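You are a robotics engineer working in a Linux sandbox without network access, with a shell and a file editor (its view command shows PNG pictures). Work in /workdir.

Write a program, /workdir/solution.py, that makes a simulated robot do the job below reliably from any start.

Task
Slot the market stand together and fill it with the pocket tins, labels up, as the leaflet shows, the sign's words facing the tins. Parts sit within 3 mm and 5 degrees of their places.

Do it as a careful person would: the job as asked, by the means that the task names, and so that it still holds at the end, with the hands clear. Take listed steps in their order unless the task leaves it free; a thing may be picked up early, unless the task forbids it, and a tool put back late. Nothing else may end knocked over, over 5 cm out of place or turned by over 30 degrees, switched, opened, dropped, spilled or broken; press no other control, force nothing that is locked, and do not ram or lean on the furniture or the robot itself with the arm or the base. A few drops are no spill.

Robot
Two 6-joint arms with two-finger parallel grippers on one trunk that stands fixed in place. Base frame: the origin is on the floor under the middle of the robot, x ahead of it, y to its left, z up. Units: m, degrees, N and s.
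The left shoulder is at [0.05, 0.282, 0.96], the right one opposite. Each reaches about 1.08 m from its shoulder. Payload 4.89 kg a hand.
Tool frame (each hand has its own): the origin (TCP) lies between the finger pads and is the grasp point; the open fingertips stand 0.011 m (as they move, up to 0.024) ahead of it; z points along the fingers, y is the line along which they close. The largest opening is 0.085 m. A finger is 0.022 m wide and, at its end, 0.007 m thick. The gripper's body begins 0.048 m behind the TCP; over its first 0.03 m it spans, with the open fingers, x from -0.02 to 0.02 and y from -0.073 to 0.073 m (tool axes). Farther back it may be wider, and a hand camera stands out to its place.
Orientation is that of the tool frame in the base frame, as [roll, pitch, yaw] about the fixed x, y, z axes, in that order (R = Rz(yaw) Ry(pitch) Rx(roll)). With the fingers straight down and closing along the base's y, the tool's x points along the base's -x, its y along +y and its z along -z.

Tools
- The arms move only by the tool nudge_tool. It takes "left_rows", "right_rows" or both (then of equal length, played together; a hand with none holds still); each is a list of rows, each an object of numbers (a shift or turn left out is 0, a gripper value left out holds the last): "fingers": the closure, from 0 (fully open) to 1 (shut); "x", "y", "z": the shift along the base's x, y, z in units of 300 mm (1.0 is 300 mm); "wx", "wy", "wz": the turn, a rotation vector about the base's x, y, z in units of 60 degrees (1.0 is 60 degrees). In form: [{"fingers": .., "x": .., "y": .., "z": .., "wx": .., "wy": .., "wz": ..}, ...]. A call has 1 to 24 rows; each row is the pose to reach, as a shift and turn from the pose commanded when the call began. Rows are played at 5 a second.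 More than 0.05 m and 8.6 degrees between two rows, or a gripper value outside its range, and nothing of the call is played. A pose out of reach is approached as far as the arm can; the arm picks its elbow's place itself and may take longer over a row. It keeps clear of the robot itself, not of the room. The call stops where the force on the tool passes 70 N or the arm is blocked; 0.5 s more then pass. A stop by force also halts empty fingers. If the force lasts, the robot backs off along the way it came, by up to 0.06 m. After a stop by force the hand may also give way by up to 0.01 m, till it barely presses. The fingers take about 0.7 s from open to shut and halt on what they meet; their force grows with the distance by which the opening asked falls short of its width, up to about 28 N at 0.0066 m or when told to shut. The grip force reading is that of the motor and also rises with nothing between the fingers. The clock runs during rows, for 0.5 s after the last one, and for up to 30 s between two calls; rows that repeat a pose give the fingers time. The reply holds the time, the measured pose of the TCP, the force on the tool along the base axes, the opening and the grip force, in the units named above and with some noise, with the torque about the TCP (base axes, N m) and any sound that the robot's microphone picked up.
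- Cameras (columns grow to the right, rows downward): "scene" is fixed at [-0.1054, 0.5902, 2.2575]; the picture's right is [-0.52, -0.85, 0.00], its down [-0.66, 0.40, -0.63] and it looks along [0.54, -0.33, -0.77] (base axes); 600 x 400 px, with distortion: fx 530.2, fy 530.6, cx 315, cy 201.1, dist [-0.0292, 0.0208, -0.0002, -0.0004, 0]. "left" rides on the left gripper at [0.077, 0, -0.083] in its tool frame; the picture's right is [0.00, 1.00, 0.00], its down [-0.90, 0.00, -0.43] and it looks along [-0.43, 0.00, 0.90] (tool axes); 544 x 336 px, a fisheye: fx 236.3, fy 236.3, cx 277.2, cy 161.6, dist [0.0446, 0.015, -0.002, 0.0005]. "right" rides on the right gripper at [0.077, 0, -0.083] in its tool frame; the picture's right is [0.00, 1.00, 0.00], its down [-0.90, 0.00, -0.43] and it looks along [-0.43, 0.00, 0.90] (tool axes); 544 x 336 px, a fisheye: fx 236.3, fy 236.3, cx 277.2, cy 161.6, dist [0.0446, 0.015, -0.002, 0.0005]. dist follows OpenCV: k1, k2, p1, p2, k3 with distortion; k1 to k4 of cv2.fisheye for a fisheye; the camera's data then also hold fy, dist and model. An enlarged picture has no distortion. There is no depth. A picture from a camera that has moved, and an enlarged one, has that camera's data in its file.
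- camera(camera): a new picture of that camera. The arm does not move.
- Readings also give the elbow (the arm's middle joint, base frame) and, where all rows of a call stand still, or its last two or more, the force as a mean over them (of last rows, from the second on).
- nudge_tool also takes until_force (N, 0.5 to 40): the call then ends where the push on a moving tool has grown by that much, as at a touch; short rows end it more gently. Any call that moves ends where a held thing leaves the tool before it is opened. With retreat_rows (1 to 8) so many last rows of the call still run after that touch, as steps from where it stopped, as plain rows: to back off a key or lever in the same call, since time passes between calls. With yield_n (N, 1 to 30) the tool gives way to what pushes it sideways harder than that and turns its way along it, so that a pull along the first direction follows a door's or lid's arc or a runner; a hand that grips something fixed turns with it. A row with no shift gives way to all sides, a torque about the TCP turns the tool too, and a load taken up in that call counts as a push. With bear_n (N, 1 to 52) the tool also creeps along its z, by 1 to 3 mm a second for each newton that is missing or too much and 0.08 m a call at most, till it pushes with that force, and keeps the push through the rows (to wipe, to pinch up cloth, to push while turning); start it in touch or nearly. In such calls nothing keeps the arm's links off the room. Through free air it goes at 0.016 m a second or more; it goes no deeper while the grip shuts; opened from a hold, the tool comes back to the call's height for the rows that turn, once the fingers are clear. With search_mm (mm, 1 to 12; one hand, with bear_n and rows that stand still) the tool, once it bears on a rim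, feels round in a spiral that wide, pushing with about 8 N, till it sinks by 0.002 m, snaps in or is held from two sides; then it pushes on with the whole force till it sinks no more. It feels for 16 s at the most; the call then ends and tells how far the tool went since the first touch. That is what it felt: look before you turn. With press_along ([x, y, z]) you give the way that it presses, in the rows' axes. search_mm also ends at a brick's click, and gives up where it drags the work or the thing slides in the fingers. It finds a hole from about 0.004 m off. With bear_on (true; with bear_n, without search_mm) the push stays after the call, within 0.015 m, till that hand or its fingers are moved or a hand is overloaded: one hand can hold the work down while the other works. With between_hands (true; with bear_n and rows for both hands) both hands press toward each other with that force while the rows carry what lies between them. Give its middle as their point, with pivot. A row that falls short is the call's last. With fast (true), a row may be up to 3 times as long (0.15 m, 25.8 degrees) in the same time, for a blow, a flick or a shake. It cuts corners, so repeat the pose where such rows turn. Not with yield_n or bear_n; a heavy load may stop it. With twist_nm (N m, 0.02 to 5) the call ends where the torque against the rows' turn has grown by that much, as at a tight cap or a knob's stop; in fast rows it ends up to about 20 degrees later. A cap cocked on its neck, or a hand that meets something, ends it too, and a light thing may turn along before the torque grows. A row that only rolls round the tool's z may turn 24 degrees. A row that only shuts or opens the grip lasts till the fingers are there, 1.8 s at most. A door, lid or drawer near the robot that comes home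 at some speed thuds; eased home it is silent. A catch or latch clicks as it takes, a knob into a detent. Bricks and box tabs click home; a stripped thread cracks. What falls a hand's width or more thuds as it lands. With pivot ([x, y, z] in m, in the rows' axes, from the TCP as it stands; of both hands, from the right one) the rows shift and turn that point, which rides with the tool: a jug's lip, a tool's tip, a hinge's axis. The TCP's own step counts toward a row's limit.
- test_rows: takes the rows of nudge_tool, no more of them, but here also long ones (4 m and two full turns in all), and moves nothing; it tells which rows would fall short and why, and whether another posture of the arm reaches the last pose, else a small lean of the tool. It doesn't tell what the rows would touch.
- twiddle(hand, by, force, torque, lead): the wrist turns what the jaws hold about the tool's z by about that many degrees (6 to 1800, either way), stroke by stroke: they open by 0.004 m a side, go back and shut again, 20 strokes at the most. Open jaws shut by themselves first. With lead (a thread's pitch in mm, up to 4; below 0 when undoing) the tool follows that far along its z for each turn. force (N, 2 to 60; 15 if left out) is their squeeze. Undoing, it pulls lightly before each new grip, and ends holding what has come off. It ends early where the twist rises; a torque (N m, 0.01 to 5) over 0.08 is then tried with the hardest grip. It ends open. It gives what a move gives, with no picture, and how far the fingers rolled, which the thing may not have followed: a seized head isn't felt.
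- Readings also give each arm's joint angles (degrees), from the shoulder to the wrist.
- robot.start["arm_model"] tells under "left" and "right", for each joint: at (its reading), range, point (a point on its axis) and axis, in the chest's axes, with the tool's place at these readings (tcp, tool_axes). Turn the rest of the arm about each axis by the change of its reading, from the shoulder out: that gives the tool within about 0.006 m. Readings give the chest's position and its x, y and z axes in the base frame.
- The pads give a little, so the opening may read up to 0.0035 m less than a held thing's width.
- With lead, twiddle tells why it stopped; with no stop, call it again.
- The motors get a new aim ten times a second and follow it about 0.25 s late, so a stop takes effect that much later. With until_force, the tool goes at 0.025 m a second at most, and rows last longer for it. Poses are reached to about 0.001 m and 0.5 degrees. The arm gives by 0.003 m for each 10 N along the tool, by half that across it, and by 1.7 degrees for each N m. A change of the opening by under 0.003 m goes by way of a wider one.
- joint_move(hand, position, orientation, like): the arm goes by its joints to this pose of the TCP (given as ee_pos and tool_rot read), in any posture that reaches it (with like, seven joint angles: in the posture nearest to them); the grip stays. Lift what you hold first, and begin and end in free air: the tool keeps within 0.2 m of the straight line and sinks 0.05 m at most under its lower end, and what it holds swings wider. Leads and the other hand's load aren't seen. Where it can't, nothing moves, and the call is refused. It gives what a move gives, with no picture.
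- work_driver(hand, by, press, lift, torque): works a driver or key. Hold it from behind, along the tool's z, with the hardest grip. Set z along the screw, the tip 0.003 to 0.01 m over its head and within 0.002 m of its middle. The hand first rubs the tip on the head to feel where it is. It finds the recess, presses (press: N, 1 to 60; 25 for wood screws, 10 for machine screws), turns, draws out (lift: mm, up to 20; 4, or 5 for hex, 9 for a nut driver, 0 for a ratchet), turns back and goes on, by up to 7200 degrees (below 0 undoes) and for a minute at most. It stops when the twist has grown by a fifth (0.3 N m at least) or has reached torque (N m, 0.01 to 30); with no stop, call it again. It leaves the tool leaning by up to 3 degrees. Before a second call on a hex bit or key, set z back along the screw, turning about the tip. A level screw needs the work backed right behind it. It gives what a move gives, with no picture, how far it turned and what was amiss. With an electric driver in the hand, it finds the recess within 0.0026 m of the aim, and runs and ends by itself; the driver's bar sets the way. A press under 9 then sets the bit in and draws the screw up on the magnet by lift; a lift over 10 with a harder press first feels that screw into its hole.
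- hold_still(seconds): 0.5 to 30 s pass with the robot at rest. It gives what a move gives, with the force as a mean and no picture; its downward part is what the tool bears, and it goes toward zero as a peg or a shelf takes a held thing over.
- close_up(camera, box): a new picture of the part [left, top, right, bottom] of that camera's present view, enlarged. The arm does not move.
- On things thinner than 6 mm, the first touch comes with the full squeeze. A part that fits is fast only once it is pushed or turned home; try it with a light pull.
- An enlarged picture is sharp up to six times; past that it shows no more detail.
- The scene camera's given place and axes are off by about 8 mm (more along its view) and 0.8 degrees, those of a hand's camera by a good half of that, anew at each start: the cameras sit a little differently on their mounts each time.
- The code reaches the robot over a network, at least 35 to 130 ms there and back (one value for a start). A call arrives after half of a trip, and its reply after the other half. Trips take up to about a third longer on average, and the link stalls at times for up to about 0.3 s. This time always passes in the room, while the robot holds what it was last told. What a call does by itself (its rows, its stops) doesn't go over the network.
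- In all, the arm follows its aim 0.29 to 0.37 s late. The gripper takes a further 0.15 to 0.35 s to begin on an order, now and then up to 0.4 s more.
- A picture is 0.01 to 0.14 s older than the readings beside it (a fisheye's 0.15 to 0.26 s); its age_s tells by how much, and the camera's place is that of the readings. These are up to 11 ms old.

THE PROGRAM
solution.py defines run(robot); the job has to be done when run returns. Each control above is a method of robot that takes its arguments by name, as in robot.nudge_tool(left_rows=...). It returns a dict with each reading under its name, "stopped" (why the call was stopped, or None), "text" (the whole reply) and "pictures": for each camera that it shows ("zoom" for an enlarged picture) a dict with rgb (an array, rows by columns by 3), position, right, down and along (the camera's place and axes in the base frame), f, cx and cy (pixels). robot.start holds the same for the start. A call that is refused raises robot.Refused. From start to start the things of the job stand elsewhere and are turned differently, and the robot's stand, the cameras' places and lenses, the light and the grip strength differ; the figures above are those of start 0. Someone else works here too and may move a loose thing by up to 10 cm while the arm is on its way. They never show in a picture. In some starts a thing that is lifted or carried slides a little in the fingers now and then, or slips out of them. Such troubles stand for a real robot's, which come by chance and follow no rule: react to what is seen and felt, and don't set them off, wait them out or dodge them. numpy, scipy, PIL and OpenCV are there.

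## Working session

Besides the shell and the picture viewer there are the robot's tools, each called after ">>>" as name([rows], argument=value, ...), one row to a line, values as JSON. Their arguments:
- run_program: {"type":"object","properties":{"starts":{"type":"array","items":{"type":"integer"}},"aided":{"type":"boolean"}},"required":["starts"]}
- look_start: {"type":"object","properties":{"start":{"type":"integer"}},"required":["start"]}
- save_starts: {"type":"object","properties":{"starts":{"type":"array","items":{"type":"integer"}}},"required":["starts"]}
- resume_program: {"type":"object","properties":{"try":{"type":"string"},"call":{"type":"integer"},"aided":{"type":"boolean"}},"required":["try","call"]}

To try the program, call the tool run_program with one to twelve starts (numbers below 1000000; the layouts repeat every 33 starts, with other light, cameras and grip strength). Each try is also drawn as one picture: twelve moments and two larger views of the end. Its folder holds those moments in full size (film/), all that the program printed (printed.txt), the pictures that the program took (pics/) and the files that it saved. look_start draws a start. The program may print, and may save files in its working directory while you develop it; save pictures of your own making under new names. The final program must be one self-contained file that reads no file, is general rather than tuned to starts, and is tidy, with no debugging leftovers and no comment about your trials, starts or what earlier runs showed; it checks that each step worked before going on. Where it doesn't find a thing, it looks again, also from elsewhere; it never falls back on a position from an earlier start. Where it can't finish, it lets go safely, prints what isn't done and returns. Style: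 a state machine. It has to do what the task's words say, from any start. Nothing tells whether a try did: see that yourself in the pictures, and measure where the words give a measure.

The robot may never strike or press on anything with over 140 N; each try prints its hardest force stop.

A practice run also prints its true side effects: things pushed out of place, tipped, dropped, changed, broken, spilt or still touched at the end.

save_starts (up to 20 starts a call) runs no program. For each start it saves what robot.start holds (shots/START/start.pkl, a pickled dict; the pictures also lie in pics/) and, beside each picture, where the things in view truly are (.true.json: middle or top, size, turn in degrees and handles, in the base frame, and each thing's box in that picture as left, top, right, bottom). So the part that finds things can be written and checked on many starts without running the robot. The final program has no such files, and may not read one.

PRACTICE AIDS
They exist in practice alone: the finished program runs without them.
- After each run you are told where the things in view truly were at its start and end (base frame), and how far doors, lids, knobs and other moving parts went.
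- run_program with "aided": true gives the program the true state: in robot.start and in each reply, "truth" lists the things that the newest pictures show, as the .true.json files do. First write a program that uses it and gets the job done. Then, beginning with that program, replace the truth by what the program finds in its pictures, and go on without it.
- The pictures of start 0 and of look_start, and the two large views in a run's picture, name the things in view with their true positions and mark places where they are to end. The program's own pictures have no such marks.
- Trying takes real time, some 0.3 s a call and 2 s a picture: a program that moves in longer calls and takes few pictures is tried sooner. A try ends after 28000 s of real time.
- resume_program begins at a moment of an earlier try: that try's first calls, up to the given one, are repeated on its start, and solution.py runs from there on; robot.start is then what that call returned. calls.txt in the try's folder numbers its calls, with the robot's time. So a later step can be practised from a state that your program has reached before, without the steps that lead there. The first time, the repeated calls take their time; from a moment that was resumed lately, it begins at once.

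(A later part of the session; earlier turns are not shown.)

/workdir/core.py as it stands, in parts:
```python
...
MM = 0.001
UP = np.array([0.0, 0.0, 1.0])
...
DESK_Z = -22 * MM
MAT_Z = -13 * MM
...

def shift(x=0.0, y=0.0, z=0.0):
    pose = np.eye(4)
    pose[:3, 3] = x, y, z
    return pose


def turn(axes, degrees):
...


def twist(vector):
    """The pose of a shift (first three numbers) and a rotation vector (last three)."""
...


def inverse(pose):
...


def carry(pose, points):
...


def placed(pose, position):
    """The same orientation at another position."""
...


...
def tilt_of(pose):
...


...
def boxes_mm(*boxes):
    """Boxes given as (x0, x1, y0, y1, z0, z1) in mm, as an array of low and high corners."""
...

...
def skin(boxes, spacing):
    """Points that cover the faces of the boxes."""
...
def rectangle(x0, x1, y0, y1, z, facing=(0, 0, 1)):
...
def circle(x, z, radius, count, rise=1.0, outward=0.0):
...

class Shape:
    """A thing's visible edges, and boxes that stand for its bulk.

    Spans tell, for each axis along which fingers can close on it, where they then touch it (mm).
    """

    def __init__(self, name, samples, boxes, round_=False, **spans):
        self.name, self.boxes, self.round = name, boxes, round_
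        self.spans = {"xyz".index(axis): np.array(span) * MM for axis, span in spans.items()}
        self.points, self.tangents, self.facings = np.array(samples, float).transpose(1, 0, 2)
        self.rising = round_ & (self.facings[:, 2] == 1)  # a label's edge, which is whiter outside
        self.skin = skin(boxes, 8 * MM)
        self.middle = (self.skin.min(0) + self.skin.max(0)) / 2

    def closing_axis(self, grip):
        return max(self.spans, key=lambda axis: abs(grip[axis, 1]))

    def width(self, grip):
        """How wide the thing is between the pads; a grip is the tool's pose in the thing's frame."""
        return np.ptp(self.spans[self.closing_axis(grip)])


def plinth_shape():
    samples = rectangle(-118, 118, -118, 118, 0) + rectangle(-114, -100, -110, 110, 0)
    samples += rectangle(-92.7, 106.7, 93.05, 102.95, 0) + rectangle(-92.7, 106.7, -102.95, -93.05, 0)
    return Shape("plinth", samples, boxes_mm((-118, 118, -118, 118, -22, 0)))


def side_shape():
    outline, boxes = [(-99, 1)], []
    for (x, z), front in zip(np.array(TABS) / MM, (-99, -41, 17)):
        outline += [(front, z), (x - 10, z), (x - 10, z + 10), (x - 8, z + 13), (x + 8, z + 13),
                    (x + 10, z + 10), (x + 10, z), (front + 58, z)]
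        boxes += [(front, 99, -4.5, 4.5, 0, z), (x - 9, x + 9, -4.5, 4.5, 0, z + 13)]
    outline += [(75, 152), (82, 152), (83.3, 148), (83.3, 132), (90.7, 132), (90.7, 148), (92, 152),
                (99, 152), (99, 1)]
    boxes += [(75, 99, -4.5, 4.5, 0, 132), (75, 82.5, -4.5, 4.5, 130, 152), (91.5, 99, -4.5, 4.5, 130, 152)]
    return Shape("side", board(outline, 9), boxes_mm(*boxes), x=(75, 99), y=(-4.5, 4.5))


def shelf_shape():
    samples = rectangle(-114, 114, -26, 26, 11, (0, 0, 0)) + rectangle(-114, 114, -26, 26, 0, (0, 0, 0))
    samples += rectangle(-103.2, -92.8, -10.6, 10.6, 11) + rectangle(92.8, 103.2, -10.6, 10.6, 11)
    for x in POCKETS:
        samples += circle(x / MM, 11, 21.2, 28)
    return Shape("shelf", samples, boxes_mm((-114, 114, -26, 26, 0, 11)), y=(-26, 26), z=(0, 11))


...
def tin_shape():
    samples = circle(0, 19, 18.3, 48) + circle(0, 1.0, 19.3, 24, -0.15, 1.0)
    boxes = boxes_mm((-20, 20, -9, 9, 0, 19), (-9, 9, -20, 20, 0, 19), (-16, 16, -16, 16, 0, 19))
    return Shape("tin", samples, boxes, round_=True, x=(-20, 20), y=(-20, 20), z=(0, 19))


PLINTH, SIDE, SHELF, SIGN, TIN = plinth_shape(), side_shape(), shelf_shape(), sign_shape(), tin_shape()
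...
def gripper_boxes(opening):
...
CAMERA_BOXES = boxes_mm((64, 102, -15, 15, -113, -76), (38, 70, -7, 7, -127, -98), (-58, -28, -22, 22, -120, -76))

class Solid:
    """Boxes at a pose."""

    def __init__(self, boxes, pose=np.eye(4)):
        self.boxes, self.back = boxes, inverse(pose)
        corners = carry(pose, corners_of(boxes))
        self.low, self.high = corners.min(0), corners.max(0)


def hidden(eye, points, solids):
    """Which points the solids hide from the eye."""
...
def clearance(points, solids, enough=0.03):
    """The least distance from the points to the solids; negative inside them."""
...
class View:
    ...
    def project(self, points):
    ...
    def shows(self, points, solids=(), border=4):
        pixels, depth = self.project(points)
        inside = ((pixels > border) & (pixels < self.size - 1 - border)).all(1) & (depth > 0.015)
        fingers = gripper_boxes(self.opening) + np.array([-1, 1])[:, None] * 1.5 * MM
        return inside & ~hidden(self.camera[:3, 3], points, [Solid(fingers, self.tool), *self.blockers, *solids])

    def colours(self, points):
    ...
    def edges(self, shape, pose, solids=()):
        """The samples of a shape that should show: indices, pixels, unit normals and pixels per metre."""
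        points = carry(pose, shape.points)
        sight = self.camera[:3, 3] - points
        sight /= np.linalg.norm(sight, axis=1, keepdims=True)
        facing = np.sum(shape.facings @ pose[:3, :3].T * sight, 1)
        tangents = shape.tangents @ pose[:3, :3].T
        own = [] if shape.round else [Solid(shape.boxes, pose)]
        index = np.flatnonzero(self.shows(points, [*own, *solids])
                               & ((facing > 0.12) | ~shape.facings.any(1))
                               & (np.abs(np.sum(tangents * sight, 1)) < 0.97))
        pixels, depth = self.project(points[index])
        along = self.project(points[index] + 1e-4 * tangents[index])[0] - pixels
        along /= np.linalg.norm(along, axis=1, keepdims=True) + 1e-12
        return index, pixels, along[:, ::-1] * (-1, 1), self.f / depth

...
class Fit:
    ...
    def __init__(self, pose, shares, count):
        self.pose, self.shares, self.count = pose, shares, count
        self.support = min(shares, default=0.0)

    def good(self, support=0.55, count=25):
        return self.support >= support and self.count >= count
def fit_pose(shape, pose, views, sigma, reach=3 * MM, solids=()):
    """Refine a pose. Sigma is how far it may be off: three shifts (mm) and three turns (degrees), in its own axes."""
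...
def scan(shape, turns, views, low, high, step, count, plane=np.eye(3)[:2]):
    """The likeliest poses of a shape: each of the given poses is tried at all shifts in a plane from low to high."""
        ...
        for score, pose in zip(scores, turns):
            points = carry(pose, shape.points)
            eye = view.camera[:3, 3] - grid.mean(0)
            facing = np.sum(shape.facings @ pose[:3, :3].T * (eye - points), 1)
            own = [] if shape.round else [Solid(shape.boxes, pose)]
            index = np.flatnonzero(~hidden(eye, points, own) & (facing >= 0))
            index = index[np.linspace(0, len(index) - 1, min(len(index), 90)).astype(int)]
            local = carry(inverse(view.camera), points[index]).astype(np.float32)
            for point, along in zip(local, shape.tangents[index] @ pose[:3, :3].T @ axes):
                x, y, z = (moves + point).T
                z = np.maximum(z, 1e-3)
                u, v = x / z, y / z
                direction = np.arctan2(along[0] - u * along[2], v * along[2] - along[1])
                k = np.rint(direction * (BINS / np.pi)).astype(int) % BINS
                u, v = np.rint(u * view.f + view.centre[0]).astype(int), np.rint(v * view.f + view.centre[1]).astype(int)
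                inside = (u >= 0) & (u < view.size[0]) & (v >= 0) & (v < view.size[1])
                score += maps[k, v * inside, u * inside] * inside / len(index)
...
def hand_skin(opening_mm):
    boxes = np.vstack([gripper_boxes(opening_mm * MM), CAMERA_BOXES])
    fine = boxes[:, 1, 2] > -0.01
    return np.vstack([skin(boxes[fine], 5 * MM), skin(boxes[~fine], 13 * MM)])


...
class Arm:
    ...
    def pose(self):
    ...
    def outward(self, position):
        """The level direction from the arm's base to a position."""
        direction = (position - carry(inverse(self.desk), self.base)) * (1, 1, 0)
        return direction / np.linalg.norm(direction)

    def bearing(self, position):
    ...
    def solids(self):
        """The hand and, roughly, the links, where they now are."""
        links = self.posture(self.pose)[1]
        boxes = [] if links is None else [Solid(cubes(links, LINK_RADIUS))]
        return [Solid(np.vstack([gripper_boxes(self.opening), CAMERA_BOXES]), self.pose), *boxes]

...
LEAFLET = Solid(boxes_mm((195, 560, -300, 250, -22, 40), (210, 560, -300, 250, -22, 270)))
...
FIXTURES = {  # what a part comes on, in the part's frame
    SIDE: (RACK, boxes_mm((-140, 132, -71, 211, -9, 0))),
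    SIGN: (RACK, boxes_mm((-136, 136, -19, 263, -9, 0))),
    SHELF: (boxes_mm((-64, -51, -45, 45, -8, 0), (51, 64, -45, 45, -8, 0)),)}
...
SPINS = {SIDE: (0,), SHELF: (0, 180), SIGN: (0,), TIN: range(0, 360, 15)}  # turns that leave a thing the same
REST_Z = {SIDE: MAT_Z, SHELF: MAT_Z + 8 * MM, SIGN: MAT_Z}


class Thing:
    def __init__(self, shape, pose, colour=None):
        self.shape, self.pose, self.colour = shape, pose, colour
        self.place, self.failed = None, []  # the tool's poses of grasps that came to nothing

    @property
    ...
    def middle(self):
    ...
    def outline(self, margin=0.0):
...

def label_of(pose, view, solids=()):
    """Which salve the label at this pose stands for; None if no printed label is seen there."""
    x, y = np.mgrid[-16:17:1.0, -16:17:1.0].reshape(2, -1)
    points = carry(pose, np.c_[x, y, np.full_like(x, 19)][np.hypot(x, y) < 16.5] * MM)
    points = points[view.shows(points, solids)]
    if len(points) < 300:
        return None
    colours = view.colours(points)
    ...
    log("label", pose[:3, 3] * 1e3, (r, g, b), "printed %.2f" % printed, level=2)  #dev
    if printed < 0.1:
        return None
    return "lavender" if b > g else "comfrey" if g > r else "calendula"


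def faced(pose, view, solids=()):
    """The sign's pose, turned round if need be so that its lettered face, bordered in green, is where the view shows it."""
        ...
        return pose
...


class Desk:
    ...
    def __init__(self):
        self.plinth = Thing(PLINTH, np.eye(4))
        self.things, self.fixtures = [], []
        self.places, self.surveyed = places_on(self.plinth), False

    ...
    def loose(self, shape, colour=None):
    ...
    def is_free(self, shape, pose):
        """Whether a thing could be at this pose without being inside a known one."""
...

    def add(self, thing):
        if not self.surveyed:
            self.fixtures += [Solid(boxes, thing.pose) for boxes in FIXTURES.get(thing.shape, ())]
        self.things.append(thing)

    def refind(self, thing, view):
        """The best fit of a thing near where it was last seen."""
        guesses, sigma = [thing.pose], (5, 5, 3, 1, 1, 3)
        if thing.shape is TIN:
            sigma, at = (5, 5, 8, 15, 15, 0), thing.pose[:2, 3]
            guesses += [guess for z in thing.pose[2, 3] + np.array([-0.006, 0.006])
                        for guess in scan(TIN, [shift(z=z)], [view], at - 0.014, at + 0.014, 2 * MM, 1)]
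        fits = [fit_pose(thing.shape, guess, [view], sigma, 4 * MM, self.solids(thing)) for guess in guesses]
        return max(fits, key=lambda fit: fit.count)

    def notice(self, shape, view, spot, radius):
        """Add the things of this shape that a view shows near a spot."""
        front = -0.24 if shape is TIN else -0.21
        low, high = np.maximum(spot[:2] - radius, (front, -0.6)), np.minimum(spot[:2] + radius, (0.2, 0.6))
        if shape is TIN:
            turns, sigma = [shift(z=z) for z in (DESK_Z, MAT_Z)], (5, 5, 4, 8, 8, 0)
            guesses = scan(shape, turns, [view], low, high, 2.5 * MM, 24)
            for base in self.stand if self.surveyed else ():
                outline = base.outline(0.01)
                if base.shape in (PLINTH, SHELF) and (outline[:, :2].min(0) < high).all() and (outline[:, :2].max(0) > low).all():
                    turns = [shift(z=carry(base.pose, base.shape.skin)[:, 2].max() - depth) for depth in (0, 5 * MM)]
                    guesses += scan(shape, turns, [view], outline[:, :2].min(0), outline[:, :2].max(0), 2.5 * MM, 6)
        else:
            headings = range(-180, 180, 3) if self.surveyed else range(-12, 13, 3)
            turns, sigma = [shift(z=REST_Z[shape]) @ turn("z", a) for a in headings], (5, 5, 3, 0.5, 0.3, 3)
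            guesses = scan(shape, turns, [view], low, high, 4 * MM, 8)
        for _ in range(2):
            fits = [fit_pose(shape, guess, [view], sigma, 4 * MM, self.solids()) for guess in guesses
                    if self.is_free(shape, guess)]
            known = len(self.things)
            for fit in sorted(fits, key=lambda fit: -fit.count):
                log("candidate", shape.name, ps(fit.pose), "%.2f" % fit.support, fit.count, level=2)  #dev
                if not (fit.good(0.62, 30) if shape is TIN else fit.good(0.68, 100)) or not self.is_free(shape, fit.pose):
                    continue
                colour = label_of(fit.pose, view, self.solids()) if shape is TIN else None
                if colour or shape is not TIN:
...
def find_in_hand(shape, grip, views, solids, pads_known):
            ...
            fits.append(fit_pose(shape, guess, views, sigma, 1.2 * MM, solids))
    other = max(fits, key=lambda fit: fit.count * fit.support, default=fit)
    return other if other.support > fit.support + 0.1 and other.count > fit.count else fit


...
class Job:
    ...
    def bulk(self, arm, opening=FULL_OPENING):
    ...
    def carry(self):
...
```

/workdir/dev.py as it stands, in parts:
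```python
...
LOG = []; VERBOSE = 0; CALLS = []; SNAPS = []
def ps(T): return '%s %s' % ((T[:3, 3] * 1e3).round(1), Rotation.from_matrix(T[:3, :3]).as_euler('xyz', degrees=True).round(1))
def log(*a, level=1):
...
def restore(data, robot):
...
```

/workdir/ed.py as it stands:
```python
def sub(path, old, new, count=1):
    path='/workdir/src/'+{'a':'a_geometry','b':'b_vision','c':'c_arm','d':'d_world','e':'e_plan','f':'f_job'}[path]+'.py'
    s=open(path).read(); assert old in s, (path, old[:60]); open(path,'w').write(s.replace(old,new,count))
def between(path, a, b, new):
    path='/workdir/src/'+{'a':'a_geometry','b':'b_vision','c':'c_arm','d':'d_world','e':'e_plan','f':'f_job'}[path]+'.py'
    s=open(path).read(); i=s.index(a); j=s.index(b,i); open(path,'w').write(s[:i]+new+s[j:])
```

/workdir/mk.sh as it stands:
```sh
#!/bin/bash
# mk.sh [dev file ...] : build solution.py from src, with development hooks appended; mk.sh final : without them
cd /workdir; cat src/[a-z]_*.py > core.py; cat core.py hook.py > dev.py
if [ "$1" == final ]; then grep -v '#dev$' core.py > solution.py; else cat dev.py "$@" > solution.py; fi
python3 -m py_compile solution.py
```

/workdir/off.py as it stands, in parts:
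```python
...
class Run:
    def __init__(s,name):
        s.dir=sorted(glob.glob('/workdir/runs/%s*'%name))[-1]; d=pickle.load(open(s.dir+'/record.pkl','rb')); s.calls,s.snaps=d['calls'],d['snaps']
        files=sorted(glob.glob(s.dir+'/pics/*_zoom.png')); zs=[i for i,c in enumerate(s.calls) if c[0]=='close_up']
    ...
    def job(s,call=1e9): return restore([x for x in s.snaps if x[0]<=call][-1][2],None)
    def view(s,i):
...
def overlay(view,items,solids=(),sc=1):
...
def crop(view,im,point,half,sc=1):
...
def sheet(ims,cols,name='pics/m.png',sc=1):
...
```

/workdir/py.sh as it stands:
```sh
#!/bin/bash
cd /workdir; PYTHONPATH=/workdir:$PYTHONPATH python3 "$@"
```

View /workdir/pics/m.png

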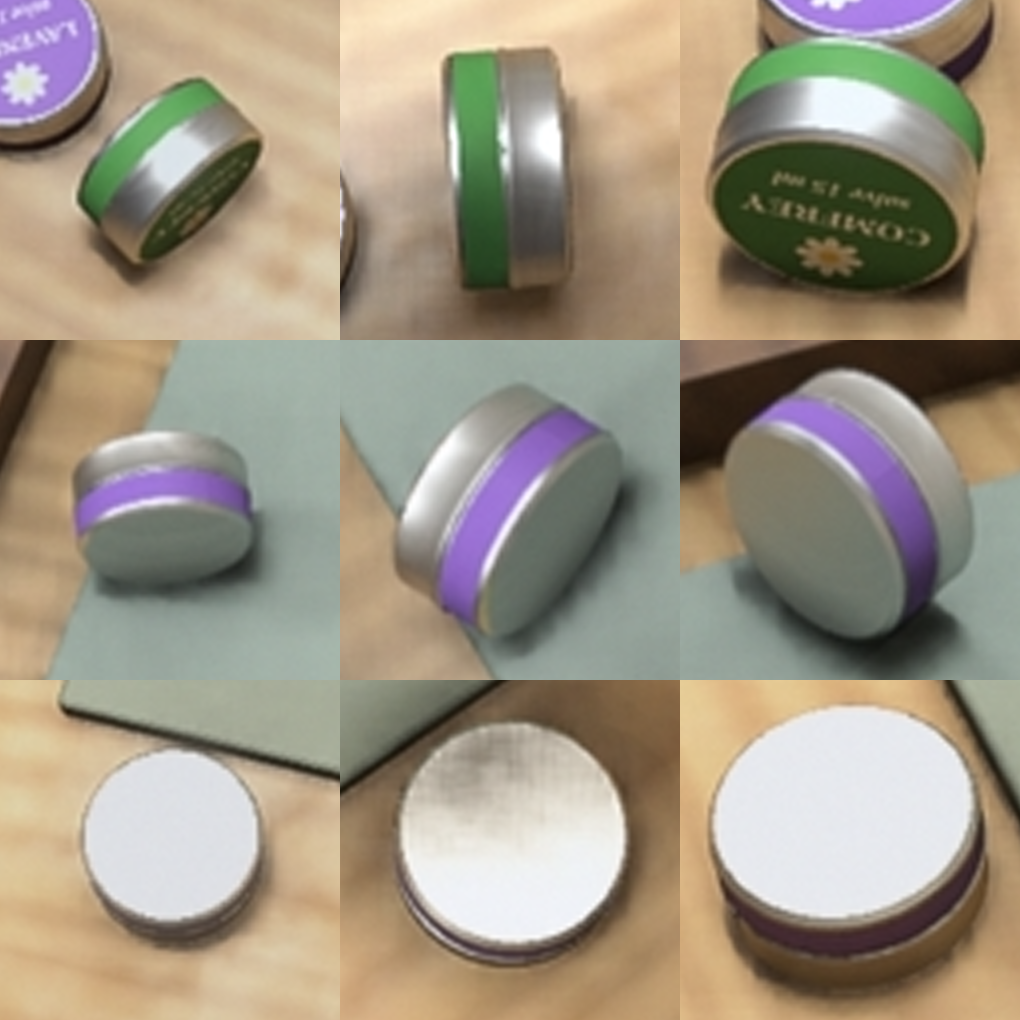

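```bash
cd /workdir && cat > _e.py <<'EOF'
from ed import *
# ---- geometry
between('a','class Shape:','def plinth_shape','''class Shape:
    """A thing's edges, and boxes that stand for its bulk.

    Spans tell, for each axis along which fingers can close on it, where they then touch it (mm).
    Faint edges are only of use where the thing is not seen from above.
    """

    def __init__(self, name, samples, boxes, faint=(), round_=False, **spans):
        self.name, self.boxes, self.round = name, boxes, round_
        self.spans = {"xyz".index(axis): np.array(span) * MM for axis, span in spans.items()}
        self.points, self.tangents, self.facings = np.array([*samples, *faint], float).transpose(1, 0, 2)
        self.faint = np.arange(len(self.points)) >= len(samples)
        self.rising = round_ & (self.facings[:, 2] == 1)  # a label's edge, which is whiter outside
        self.skin = skin(boxes, 8 * MM)
        self.middle = (self.skin.min(0) + self.skin.max(0)) / 2

    def visible(self, pose, eye):
        """Which of its edge samples the thing turns toward an eye."""
        eye = carry(inverse(pose), eye)
        sight = unit(eye - self.points)
        facing = (np.sum(self.facings * sight, 1) > 0.12) | ~self.facings.any(1)
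        covered = self.faint & (sight[:, 2] > 0.4) if self.round else hidden(eye, self.points, [Solid(self.boxes)])
        return facing & ~covered & (np.abs(np.sum(self.tangents * sight, 1)) < 0.97)

    def closing_axis(self, grip):
        return max(self.spans, key=lambda axis: abs(grip[axis, 1]))

    def width(self, grip):
        """How wide the thing is between the pads; a grip is the tool's pose in the thing's frame."""
        return np.ptp(self.spans[self.closing_axis(grip)])

    def resting(self, pose, height):
        """This orientation, with the thing's middle over the origin and its lowest point at a height."""
        points = self.skin @ pose[:3, :3].T
        return placed(pose, [*-(pose[:3, :3] @ self.middle)[:2], height - points[:, 2].min()])


''')
sub('a','x=(75, 99), y=(-4.5, 4.5))','y=(-4.5, 4.5), z=(0, 77))')
sub('a','''    samples += rectangle(-103.2, -92.8, -10.6, 10.6, 11) + rectangle(92.8, 103.2, -10.6, 10.6, 11)
''','''    for x, (z, facing) in itertools.product((-98, 98), ((11, UP), (0, -UP))):
        samples += rectangle(x - 5.2, x + 5.2, -10.6, 10.6, z, facing)
''')
sub('a','y=(-26, 26), z=(0, 11))','y=(-26, 26))')
sub('a','''    boxes = boxes_mm((-20, 20, -9, 9, 0, 19), (-9, 9, -20, 20, 0, 19), (-16, 16, -16, 16, 0, 19))
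    return Shape("tin", samples, boxes, round_=True,''','''    faint = circle(0, 0, 18.6, 48, -1.0) + circle(0, 8.8, 19.6, 36, 0.0, 1.0) + circle(0, 18.3, 19.7, 36, 0.0, 1.0)
    boxes = boxes_mm((-20, 20, -9, 9, 0, 19), (-9, 9, -20, 20, 0, 19), (-16, 16, -16, 16, 0, 19))
    return Shape("tin", samples, boxes, faint, round_=True,''')
sub('a','''def shift(x=0.0''','''def unit(vectors):
    return vectors / (np.linalg.norm(vectors, axis=-1, keepdims=True) + 1e-12)


def shift(x=0.0''')
sub('a','''class Solid:''','''def hand_boxes(opening):
    return np.vstack([gripper_boxes(opening), CAMERA_BOXES])


def grown(boxes, margin):
    return boxes + np.array([[-margin], [margin]])


class Solid:''')
# ---- vision
between('b','''        points = carry(pose, shape.points)
        sight = self.camera''','''        return index, pixels, along[''','''        points, tangents = carry(pose, shape.points), shape.tangents @ pose[:3, :3].T
        index = np.flatnonzero(shape.visible(pose, self.camera[:3, 3]) & self.shows(points, solids))
        pixels, depth = self.project(points[index])
        along = unit(self.project(points[index] + 1e-4 * tangents[index])[0] - pixels)
''')
sub('b','gripper_boxes(self.opening) + np.array([-1, 1])[:, None] * 1.5 * MM','grown(gripper_boxes(self.opening), 1.5 * MM)')
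between('b','''            points = carry(pose, shape.points)
            eye = view''','''            for point, along in zip''','''            index = np.flatnonzero(shape.visible(pose, view.camera[:3, 3] - grid.mean(0)))
            index = index[np.linspace(0, len(index) - 1, min(len(index), 90)).astype(int)]
            local = carry(inverse(view.camera) @ pose, shape.points[index]).astype(np.float32)
''')
# ---- arm
sub('c','boxes = np.vstack([gripper_boxes(opening_mm * MM), CAMERA_BOXES])','boxes = hand_boxes(opening_mm * MM)')
sub('c','Solid(np.vstack([gripper_boxes(self.opening), CAMERA_BOXES]), self.pose)','Solid(hand_boxes(self.opening), self.pose)')
sub('c','''        direction = (position - carry(inverse(self.desk), self.base)) * (1, 1, 0)
        return direction / np.linalg.norm(direction)
''','''        return unit((position - carry(inverse(self.desk), self.base)) * (1, 1, 0))
''')
EOF
python3 _e.py && ./mk.sh && cat > _v.py <<'EOF'
from off import *
ims=[]
for n,c,R in ((200,(0.654,-0.044,0.76),None),(201,(0.749,-0.164,0.769),None),(202,(0.672,-0.243,0.749),None)):
    r=Run('028_start%d'%n); job=r.job()
    L=[int(l.split()[-1]) for l in open(r.dir+'/log.txt') if 'DVIEW' in l]
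    vs=[r.view(i) for i in L[-3:]]; arm=[a for a in job.arms if a.name==r.calls[L[-1]][1]['camera']][0]
    p=carry(inverse(arm.desk),c)
    turns=[TIN.resting(turn('xz',[t,h]),p[2]-(0.02 if t==90 else 0.0095)) for t in ((90,) if n<202 else (180,)) for h in range(0,360,15)]
    gs=scan(TIN,turns,vs,p[:2]-.01,p[:2]+.01,2*MM,2)
    f=max((fit_pose(TIN,g,vs,(5,5,5,10,10,0),3*MM) for g in gs),key=lambda f:f.count); print(ps(f.pose),f.shares,f.count,carry(f.pose,TIN.middle)*1e3,p*1e3)
    for v in vs:
        ims.append(crop(v,overlay(v,[(TIN,f.pose)],sc=4),p,170,4))
sheet(ims,3)
EOF
./py.sh _v.py
```

```text
[-180.9  -37.2   -2.8] [ 89.4  -0.  -17.4] [np.float64(0.6888888888888889), np.float64(0.8918918918918919), np.float64(0.9649122807017544)] 150 [-183.7  -46.3   -2.7] [-183.7  -46.3   -1.9]
[-100.1 -167.3    6. ] [ 90.    0.  114.7] [np.float64(0.7582417582417582), np.float64(0.5666666666666667), np.float64(0.7472527472527473)] 188 [ -91.5 -163.3    6. ] [ -91.7 -164.5    6.6]
[-164.9 -195.3   -2.8] [-179.6   -0.3  180. ] [np.float64(0.7974683544303798), np.float64(0.918918918918919), np.float64(0.8522727272727273)] 206 [-165.  -195.4  -12.3] [-165.5 -194.9  -13.7]
```

View /workdir/pics/m.png

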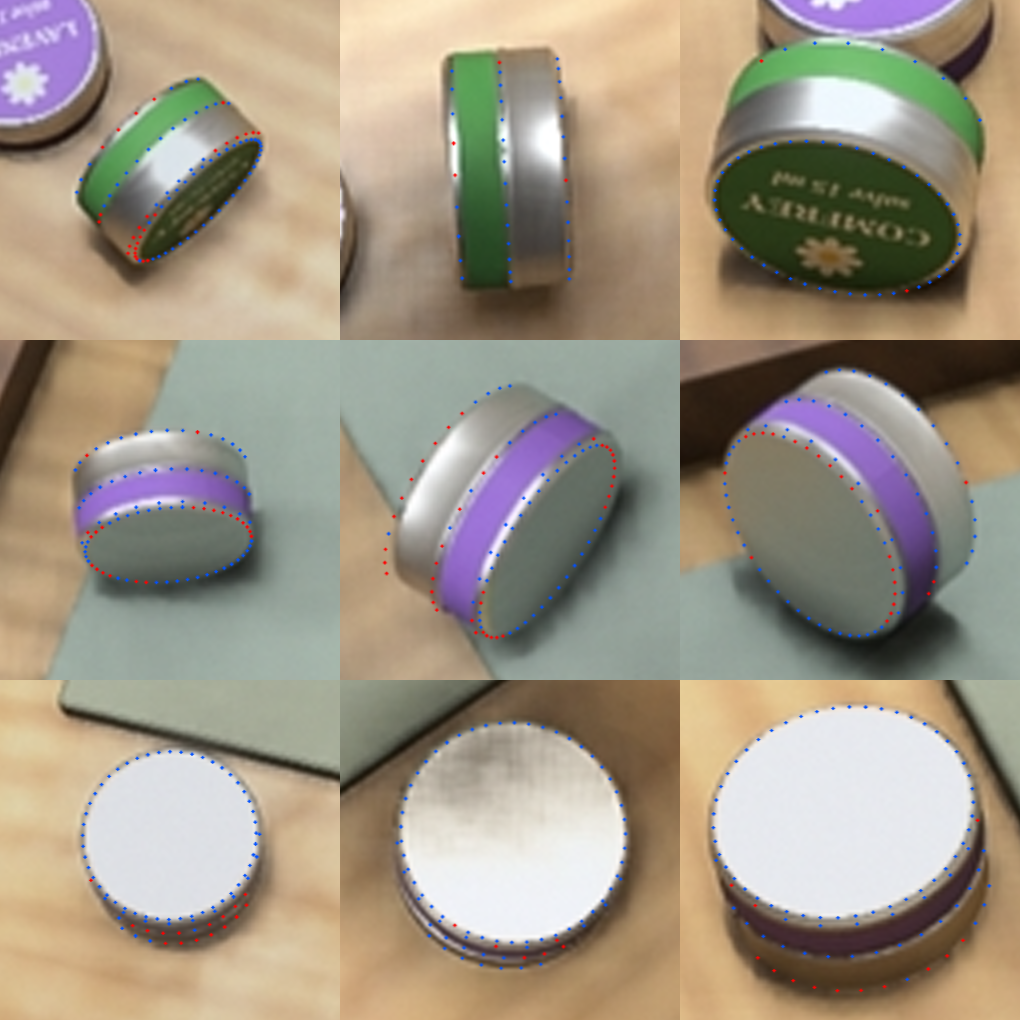

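```bash
cd /workdir && cat > _e.py <<'EOF'
from ed import *
# ---- world
sub('d','''SIGN: MAT_Z}
''','''SIGN: MAT_Z}
FALLEN_ROLLS = {SIDE: range(-90, 91, 30), SIGN: range(-90, 91, 30), SHELF: (0, 180, -25, 25), TIN: (0, 45, 90, 135, 180)}
''')
sub('d','''        self.shape, self.pose, self.colour = shape, pose, colour
        self.place, self.failed = None, []  # the tool's poses of grasps that came to nothing
''','''        self.shape, self.pose, self.colour, self.place = shape, pose, colour, None
        self.first_pose, self.astray = pose, False  # astray: it was lost and found again, and may lie anyhow
        self.failed = []  # the tool's poses of grasps that came to nothing
''')
sub('d','''def faced(pose''','''def could_be(colour, pose, view, solids=()):
    """Whether the colours at this pose are those of such a tin: its label, its band, or its bare bottom."""
    sight = unit(carry(inverse(pose), view.camera[:3, 3]) - TIN.middle)
    if sight[2] > 0.5:
        return label_of(pose, view, solids) == colour
    around = np.arctan2(sight[1], sight[0]) + np.linspace(-0.8, 0.8, 15)
    radius, z = (12 * MM, 0) if sight[2] < -0.6 else (19.6 * MM, 5 * MM)
    points = carry(pose, np.c_[radius * np.cos(around), radius * np.sin(around), np.full_like(around, z)])
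    rgb = np.median(view.colours(points), axis=0)
    vivid = np.ptp(rgb) / (rgb.max() + 1)
    log("tin colours", rgb, "%.2f" % sight[2], level=2)  #dev
    return vivid < 0.2 if sight[2] < -0.6 else vivid > 0.2 and salve_of(*rgb) == colour


def faced(pose''')
sub('d','''    if printed < 0.1:
        return None
    return "lavender" if b > g else "comfrey" if g > r else "calendula"
''','''    return salve_of(r, g, b) if printed >= 0.1 else None
''')
sub('d','''def label_of(''','''def salve_of(r, g, b):
    return "lavender" if b > g else "comfrey" if g > r else "calendula"


def label_of(''')
sub('d','self.things, self.fixtures = [], []','self.things, self.lost, self.fixtures = [], [], []')
between('d','    def add(self, thing):','    def notice(','''    def add(self, thing):
        if not self.surveyed:
            self.fixtures += [Solid(boxes, thing.pose) for boxes in FIXTURES.get(thing.shape, ())]
        for lost in self.lost:
            if (lost.shape, lost.colour) == (thing.shape, thing.colour):
                thing.first_pose, thing.astray = lost.first_pose, True
                self.lost.remove(lost)
                break
        self.things.append(thing)

    def lose(self, thing):
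        self.things.remove(thing)
        self.lost.append(thing)

    def ghosts(self):
        """Where lost parts may still stand: as last seen, or straight below."""
        return [Solid(grown(thing.shape.boxes, 8 * MM), shift(z=-drop) @ thing.pose)
                for thing in self.lost if thing.shape is not TIN
                for drop in (0, thing.outline()[:, 2].min() - MAT_Z)]

    def refind(self, thing, view):
        """The best fit of a thing near where it was last seen."""
        guesses, sigma = [thing.pose], (6, 6, 6, 5, 5, 5) if thing.astray else (5, 5, 3, 1, 1, 3)
        if thing.shape is TIN:
            sigma, (*at, z) = (5, 5, 8, 15, 15, 0), thing.pose[:3, 3]
            posture = thing.pose if tilt_of(thing.pose) > 30 else np.eye(4)
            for height in (z - 0.006, z + 0.006):
                guesses += scan(TIN, [placed(posture, height * UP)], [view], np.subtract(at, 0.014), np.add(at, 0.014), 2 * MM, 1)
        fits = [fit_pose(thing.shape, guess, [view], sigma, 4 * MM, self.solids(thing)) for guess in guesses]
        return max(fits, key=lambda fit: fit.count)

    def notice_fallen(self, lost, view, spot):
        """Add a lost thing if a view shows it near a spot, lying in whatever way and on whatever."""
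        shape, solids, guesses = lost.shape, self.solids(), []
        x, y, _ = lost.pose[:3, 0]
        step, radius = (2.5 * MM, 0.15) if shape.round else (5 * MM, 0.16)
        low, high = np.maximum(spot[:2] - radius, (-0.25, -0.61)), np.minimum(spot[:2] + radius, (0.22, 0.6))
        top = max(thing.outline()[:, 2].max() for thing in [self.plinth, *self.things] if thing.shape is not SIDE)
        heights = np.arange(DESK_Z + 4 * MM, top + 0.02, 0.035 if shape.round else 0.022)
        for roll, height in itertools.product(FALLEN_ROLLS[shape], heights):
            if height < lost.middle[2] or height < 0.01:
                headings = np.degrees(np.arctan2(y, x)) + np.arange(-60, 61, 4)
                headings = range(0, 360, 20 if roll % 180 else 360) if shape.round else headings
                turns = [shape.resting(turn("xz", [roll, heading]), height) for heading in headings]
                guesses += scan(shape, turns, [view], low, high, step, 12 if shape.round else 4)
        sigma = (15, 15, 15, 12, 12, 0 if shape.round else 12)
        guesses = [guess for guess in guesses if self.apart(shape, guess)]
        fits = sorted((fit_pose(shape, guess, [view], sigma, 2 * step, solids) for guess in guesses), key=lambda fit: -fit.merit)
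        about = shift(*shape.middle)
        for fit, lean in itertools.product(fits[:6], np.radians(10) * np.vstack([np.eye(3), -np.eye(3)])):
            fits.append(fit_pose(shape, fit.pose @ about @ twist(np.r_[0, 0, 0, lean]) @ inverse(about), [view], sigma, 2 * step, solids))
        for fit in sorted(fits, key=lambda fit: -fit.merit):
            log("fallen?", shape.name, ps(fit.pose), "%.2f" % fit.support, fit.count, self.is_free(shape, fit.pose), level=2)  #dev
            if (fit.good(0.66, 30 if shape.round else 90) and self.is_free(shape, fit.pose)
                    and carry(fit.pose, shape.skin)[:, 2].min() > DESK_Z - 0.01
                    and (not shape.round or could_be(lost.colour, fit.pose, view, solids))):
                log("found fallen", shape.name, ps(fit.pose), "%.2f" % fit.support, fit.count)  #dev
                self.add(Thing(shape, fit.pose, lost.colour))
                break

    def apart(self, shape, pose):
        return True

''')
sub('b','''        self.support = min(shares, default=0.0)
''','''        self.support = min(shares, default=0.0)
        self.merit = count * self.support
''')
sub('e','key=lambda fit: fit.count * fit.support','key=lambda fit: fit.merit')
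EOF
python3 _e.py && ./mk.sh && cat > t_fall.py <<'EOF'
from off import *
import copy,sys
def cases(prefix):
    for d in sorted(glob.glob('/workdir/runs/%s*'%prefix)):
        r=Run(d.split('/')[-1]); groups=[]
        for l in open(r.dir+'/log.txt'):
            if 'DROP' in l: groups.append([])
            elif 'DVIEW' in l: groups[-1].append(int(l.split()[-1]))
        snaps=[s for s in r.snaps if s[1]=='DROP']
        for k,(g,s) in enumerate(zip(groups,snaps)):
            yield d[-3:],k,r,g,s
ims=[]
pick=sys.argv[2:]
for n,k,r,g,s in cases(sys.argv[1]):
    if pick and '%s.%d'%(n,k) not in pick: continue
    for i in g[:2]:
        job=restore(s[2],None); D=job.desk; D.lost=[job.thing]; lost=job.thing; lost.first_pose=lost.pose
        v=r.view(i); t=time.process_time(); del LOG[:]
        D.notice_fallen(lost,v,lost.middle); ok=not D.lost
        print(n,k,i,lost.shape.name,'%.0fs'%(time.process_time()-t),re.sub(' +',' ',next(l for _,l in (LOG[::-1] if ok else LOG) if 'fallen' in l))[6:])
        if i==g[0] or not ok: ims.append(cv2.putText(overlay(v,[(lost.shape,D.things[-1].pose)] if ok else []).copy(),'%s.%d'%(n,k),(200,30),0,1,(255,0,0),2))
sheet(ims,4,sc=.66)
EOF
./py.sh t_fall.py 029 200.2 200.3 201.2 202.0 204.0 204.2 204.3 205.0 207.3 207.1
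```

```text
200 2 77 shelf 11s found fallen shelf [-14.1 167.8 5. ] [-1.1 -0.4 27.6] 0.98 254
200 2 79 shelf 12s found fallen shelf [-14.5 168.4 5.6] [-1.5 0.1 27.6] 0.99 241
200 3 94 side 22s fallen? side [ 2.6 -196.6 1.3] [ 0.2 -0.4 6.1] 0.80 280 False
200 3 96 side 21s found fallen side [ 60.1 -190.7 31.7] [-0.1 -0.6 6.2] 0.67 179
201 2 75 shelf 12s found fallen shelf [-1.5 83.5 49.4] [-0.2 -0.2 61.4] 0.96 238
201 2 77 shelf 12s found fallen shelf [-1.6 83.6 48.8] [-1.3 0.1 61.3] 1.00 214
202 0 41 side 27s found fallen side [ -4.7 -422.6 -12.7] [-0.6 -0.1 -0.7] 0.90 348
202 0 43 side 28s found fallen side [ -5. -422.1 -12.7] [-0.2 -0.2 -0.3] 0.87 270
204 0 42 side 30s found fallen side [ -6.4 -206. 14.7] [-92.9 0.7 -9.6] 0.81 233
204 0 44 side 29s found fallen side [ -5.9 -205.5 13.5] [-93.5 -0.2 -9.7] 0.87 321
204 2 76 shelf 12s found fallen shelf [-11.3 181. 3.2] [ 2.2 -1.4 11.3] 0.99 262
204 2 78 shelf 14s found fallen shelf [-11.6 183. 5.3] [ 6.9 -0.7 11.4] 0.95 236
204 3 93 side 20s found fallen side [ -21.6 -418.4 -13.1] [ 0. 0.1 -1.4] 0.89 320
204 3 95 side 21s found fallen side [ -21.4 -418.5 -13.3] [ 0. -0.2 -1.4] 0.89 335
205 0 41 side 33s found fallen side [-115.5 -428.5 2.1] [100.6 -6.9 4.9] 0.84 247
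205 0 43 side 30s found fallen side [-115.6 -428.1 2. ] [100.7 -7. 4.8] 0.90 239
207 1 59 sign 18s found fallen sign [ 1. 173.7 -18.8] [-10.3 -2.8 8.4] 1.00 146
207 1 61 sign 19s found fallen sign [ -4. 185. -13.8] [0. 0. 8.] 0.90 150
207 3 92 side 21s fallen? side [ 1.3 -113.8 -3.4] [-6.2 5.2 1.3] 0.75 277 False
207 3 94 side 22s fallen? side [ 1.2 -114.4 -3.3] [-6.6 5.3 1. ] 0.86 270 False
```

```bash
cd /workdir && cat > _e.py <<'EOF'
from ed import *
between('d','    def is_free(','    def add(','''    def is_free(self, shape, pose, *without):
        """Whether a thing could be at this pose without being inside a known one."""
        shrink = 7 * MM if shape.round else 3 * MM
        reach = np.ptp(shape.skin, axis=0) / 2
        core = shape.middle + np.maximum(1 - shrink / reach, 0) * (shape.skin - shape.middle)
        apart = 0 if self.surveyed or shape.round else 8 * MM  # the parts come in racks, with room between them
        return clearance(carry(pose, core), [LEAFLET, *self.solids(*without)]) > apart

''')
between('d','    def notice_fallen(','    def notice(','''    def fallen_guesses(self, lost, view, spot):
        shape, (x, y, _) = lost.shape, lost.pose[:3, 0]
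        step, rise, count = (2.5 * MM, 0.035, 12) if shape.round else (5 * MM, 0.022, 4)
        low, high = np.maximum(spot[:2] - 0.16, (-0.25, -0.61)), np.minimum(spot[:2] + 0.16, (0.22, 0.6))
        near = [thing for thing in self.things if np.linalg.norm((thing.middle - spot)[:2]) < 0.2]
        top = max((thing.outline()[:, 2].max() for thing in near if thing.shape is not SIDE), default=0)
        heights = np.arange(DESK_Z + 6 * MM, max(min(top + 0.012, lost.middle[2]), 0.01), rise)
        for roll, height in itertools.product(FALLEN_ROLLS[shape], heights):
            headings = range(0, 360, 20 if roll % 180 else 360)
            if not shape.round:
                headings = np.degrees(np.arctan2(y, x)) + np.arange(-60, 61, 4)
            turns = [shape.resting(turn("xz", [roll, heading]), height) for heading in headings]
            yield from scan(shape, turns, [view], low, high, step, count)

    def notice_fallen(self, lost, view, spot):
        """Add a lost thing if a view shows it near a spot, lying in whatever way and on whatever."""
        shape, solids = lost.shape, self.solids()
        pushed = () if shape.round else self.loose(TIN)  # a falling part may have knocked them aside
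        sigma, reach = ((15, 15, 15, 12, 12, 0), 4 * MM) if shape.round else ((15, 15, 15, 12, 12, 12), 10 * MM)

        def ranked(guesses):
            fits = [fit_pose(shape, guess, [view], sigma, reach, solids) for guess in guesses]
            fits = [fit for fit in fits if carry(fit.pose, shape.skin)[:, 2].min() > DESK_Z - 0.012]
            return sorted((fit for fit in fits if self.is_free(shape, fit.pose, *pushed)), key=lambda fit: -fit.merit)

        leans = [shift(*shape.middle) @ turn(axis, degrees) @ shift(*-shape.middle)
                 for axis, degrees in zip("xxxyy", (0, -10, 10, -10, 10))]
        for fit in ranked(fit.pose @ lean for fit in ranked(self.fallen_guesses(lost, view, spot))[:8] for lean in leans):
            log("fallen?", shape.name, ps(fit.pose), "%.2f" % fit.support, fit.count, level=2)  #dev
            if fit.good(0.7, 90) if not shape.round else fit.good(0.66, 30) and could_be(lost.colour, fit.pose, view, solids):
                log("found fallen", shape.name, ps(fit.pose), "%.2f" % fit.support, fit.count)  #dev
                self.add(Thing(shape, fit.pose, lost.colour))
                break

''')
EOF
python3 _e.py && ./mk.sh && sed -i "s/re.sub(' +',' ',next(l for _,l in (LOG\[::-1\] if ok else LOG) if 'fallen' in l))\[6:\]/re.sub(' +',' ',next((l for _,l in (LOG[::-1] if ok else LOG) if 'fallen' in l),''))[6:],[l[6:] for _,l in LOG if 'tin colours' in l][:3]/; s/for i in g\[:2\]/for i in g[:3]/; s/if i==g\[0\] or not ok/if i==g[1]/" t_fall.py && ./py.sh t_fall.py 028
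```

```text
200 0 53 tin 11s found fallen tin [ -92.3 -274.8 1. ] [ 0. 0.4 -0. ] 0.98 53 ['tin colours [255. 204. 141.] -0.92', 'tin colours [254. 204. 141.] -0.92', 'tin colours [254. 204. 141.] -0.92']
200 0 55 tin 11s found fallen tin [ -88.9 -272. -5.2] [-1.8 -0.6 0. ] 1.00 53 ['tin colours [255. 202. 133.] -0.91', 'tin colours [255. 202. 133.] -0.92', 'tin colours [255. 202. 133.] -0.91']
200 0 57 tin 11s found fallen tin [ -88.7 -276.5 -8.7] [0.6 0.3 0. ] 0.91 51 ['tin colours [209. 181. 153.] -0.93', 'tin colours [209. 171. 155.] -0.93', 'tin colours [216. 176. 154.] -0.93']
200 1 73 tin 11s found fallen tin [-181.7 -37.8 -1. ] [ 89.8 0. -16.2] 0.78 70 ['tin colours [ 94. 166.  91.] 0.27']
200 1 75 tin 10s found fallen tin [ -27.2 -205. 22.7] [136.2 0. 60.2] 0.84 49 ['tin colours [184. 153. 235.] -0.89', 'tin colours [175. 135. 233.] -1.00', 'tin colours [133. 132. 129.] -0.99']
200 1 77 tin 10s found fallen tin [-181.6 -34.9 -4.5] [ 90.6 -0.1 -15.8] 1.00 57 []
201 0 54 tin 10s found fallen tin [ -93.6 -305.4 1.3] [-0.1 0.4 0. ] 0.98 53 ['tin colours [124. 177. 118.] -0.72', 'tin colours [232. 158. 100.] -0.92', 'tin colours [232. 157.  97.] -0.91']
201 0 56 tin 10s found fallen tin [ -90.4 -303.5 -4.2] [-2.8 -0.7 0. ] 1.00 53 ['tin colours [230. 155.  98.] -0.92', 'tin colours [230. 155.  99.] -0.92', 'tin colours [230. 155. 100.] -0.92']
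201 0 58 tin 10s found fallen tin [ -86.7 -305.6 -12.3] [0.5 2.2 0. ] 0.98 55 ['tin colours [247. 158.  80.] -0.76', 'tin colours [209. 168. 150.] -0.93', 'tin colours [247. 158.  79.] -0.77']
201 1 73 tin 10s found fallen tin [ -92.3 -306. 0.5] [-1.2 -0.4 -0. ] 1.00 54 ['tin colours [239. 160.  97.] -0.91', 'tin colours [239. 161. 100.] -0.91', 'tin colours [239. 160.  95.] -0.92']
201 1 75 tin 12s found fallen tin [ -87.8 -306. -7.2] [-3.8 -1. 0.1] 1.00 55 ['tin colours [241. 158.  91.] -0.87', 'tin colours [241. 159.  93.] -0.87', 'tin colours [241. 169. 117.] -0.85']
201 1 77 tin 10s found fallen tin [ -84.4 -308.1 -13.4] [-0.7 0.7 0.1] 0.98 53 ['tin colours [254. 170.  88.] -0.84', 'tin colours [254. 170.  88.] -0.84', 'tin colours [254. 169.  88.] -0.84']
201 2 92 tin 10s found fallen tin [ -97.6 -165.4 0.4] [ 91.2 0.1 115. ] 0.78 71 ['tin colours [255. 174. 105.] -0.91', 'tin colours [255. 177. 110.] -0.91', 'tin colours [255. 174. 105.] -0.91']
201 2 94 tin 13s found fallen tin [ -96.5 -169. -2.1] [ 90.5 -0.2 112.4] 0.80 71 ['tin colours [252. 164.  96.] -0.86', 'tin colours [251. 164.  94.] -0.86', 'tin colours [252. 170. 106.] -0.84']
201 2 96 tin 10s fallen? tin [ -86.5 -309.1 11.1] [177.3 4.6 -0. ] 0.85 73 ['tin colours [254. 168.  92.] -0.84', 'tin colours [254. 168.  91.] -0.85', 'tin colours [255. 167.  91.] -0.87']
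202 0 56 tin 10s found fallen tin [ 52.2 -195.6 27.4] [-178.9 -13.3 -0.1] 0.74 65 ['tin colours [241. 185. 122.] -0.92', 'tin colours [241. 185. 122.] -0.93', 'tin colours [198. 184. 157.] -0.88']
202 0 58 tin 11s found fallen tin [-172.6 -84.7 15.2] [33.7 -0.3 -0.3] 0.89 47 ['tin colours [144. 129. 107.] -0.81', 'tin colours [240. 187. 139.] -0.98', 'tin colours [144. 129. 107.] -0.80']
202 0 60 tin 10s found fallen tin [-171.3 -114.1 17.6] [70.9 -3.9 6.4] 0.83 43 []
202 1 75 tin 10s found fallen tin [-167. -196.8 5.9] [172. 2.6 -0. ] 0.85 72 ['tin colours [173. 125. 206.] -0.87', 'tin colours [173. 125. 206.] -0.88', 'tin colours [173. 125. 207.] -0.88']
202 1 77 tin 10s found fallen tin [-164.9 -195.2 -2.7] [178.4 0.7 0.1] 0.95 71 ['tin colours [192. 144. 227.] -0.90', 'tin colours [192. 143. 226.] -0.90', 'tin colours [192. 144. 227.] -0.90']
202 1 79 tin 10s found fallen tin [-164.8 -194.1 -4.5] [-179.7 -0.2 -0. ] 0.86 75 ['tin colours [230. 233. 238.] -0.82']
204 0 56 tin 10s found fallen tin [ -22.7 -250.5 0.2] [-0.4 -0.9 -0.1] 1.00 56 []
204 0 58 tin 10s found fallen tin [ -15.1 -248.8 10.9] [ 52.9 -4.5 -105. ] 0.92 44 ['tin colours [ 63. 109.  51.] -0.98']
204 0 60 tin 11s fallen? tin [ -23.8 -258. 18.4] [175.2 -2. -0.2] 0.82 61 ['tin colours [242. 172.  99.] -0.66', 'tin colours [243. 171.  96.] -0.70', 'tin colours [243. 171.  96.] -0.70']
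205 0 58 tin 10s found fallen tin [-165.9 -525.7 -16.9] [ 1.8 -2.9 -0. ] 1.00 53 ['tin colours [145. 109. 204.] -0.94', 'tin colours [146. 110. 203.] -0.93', 'tin colours [145. 109. 204.] -0.94']
205 0 60 tin 11s found fallen tin [-163.8 -528.3 -22.8] [ 0.3 -1. -0. ] 1.00 56 ['tin colours [ 98.  70. 142.] -0.82', 'tin colours [ 98.  69. 141.] -0.87', 'tin colours [ 97.  68. 141.] -0.85']
205 0 62 tin 9s found fallen tin [-165.2 -527.4 -21.4] [ 0.1 1.4 -0. ] 1.00 56 ['tin colours [146. 108. 208.] -0.85', 'tin colours [145. 107. 207.] -0.81', 'tin colours [145. 107. 207.] -0.80']
207 0 55 tin 10s found fallen tin [ -88.9 -304.4 -15.6] [ 6. -1.4 -0.1] 1.00 53 ['tin colours [154. 223. 145.] -0.92', 'tin colours [153. 223. 143.] -0.91', 'tin colours [152. 223. 142.] -0.91']
207 0 57 tin 10s found fallen tin [ -88.8 -305.5 -14.5] [ 3.6 -2.5 -0.5] 1.00 55 ['tin colours [150. 228. 139.] -0.91', 'tin colours [149. 228. 138.] -0.91', 'tin colours [172. 231. 160.] -0.89']
207 0 59 tin 10s found fallen tin [ -91.1 -305.4 -12.8] [ 0.1 2.5 -0. ] 0.96 54 ['tin colours [137. 208. 126.] -0.78', 'tin colours [135. 208. 124.] -0.78', 'tin colours [135. 208. 124.] -0.78']
```

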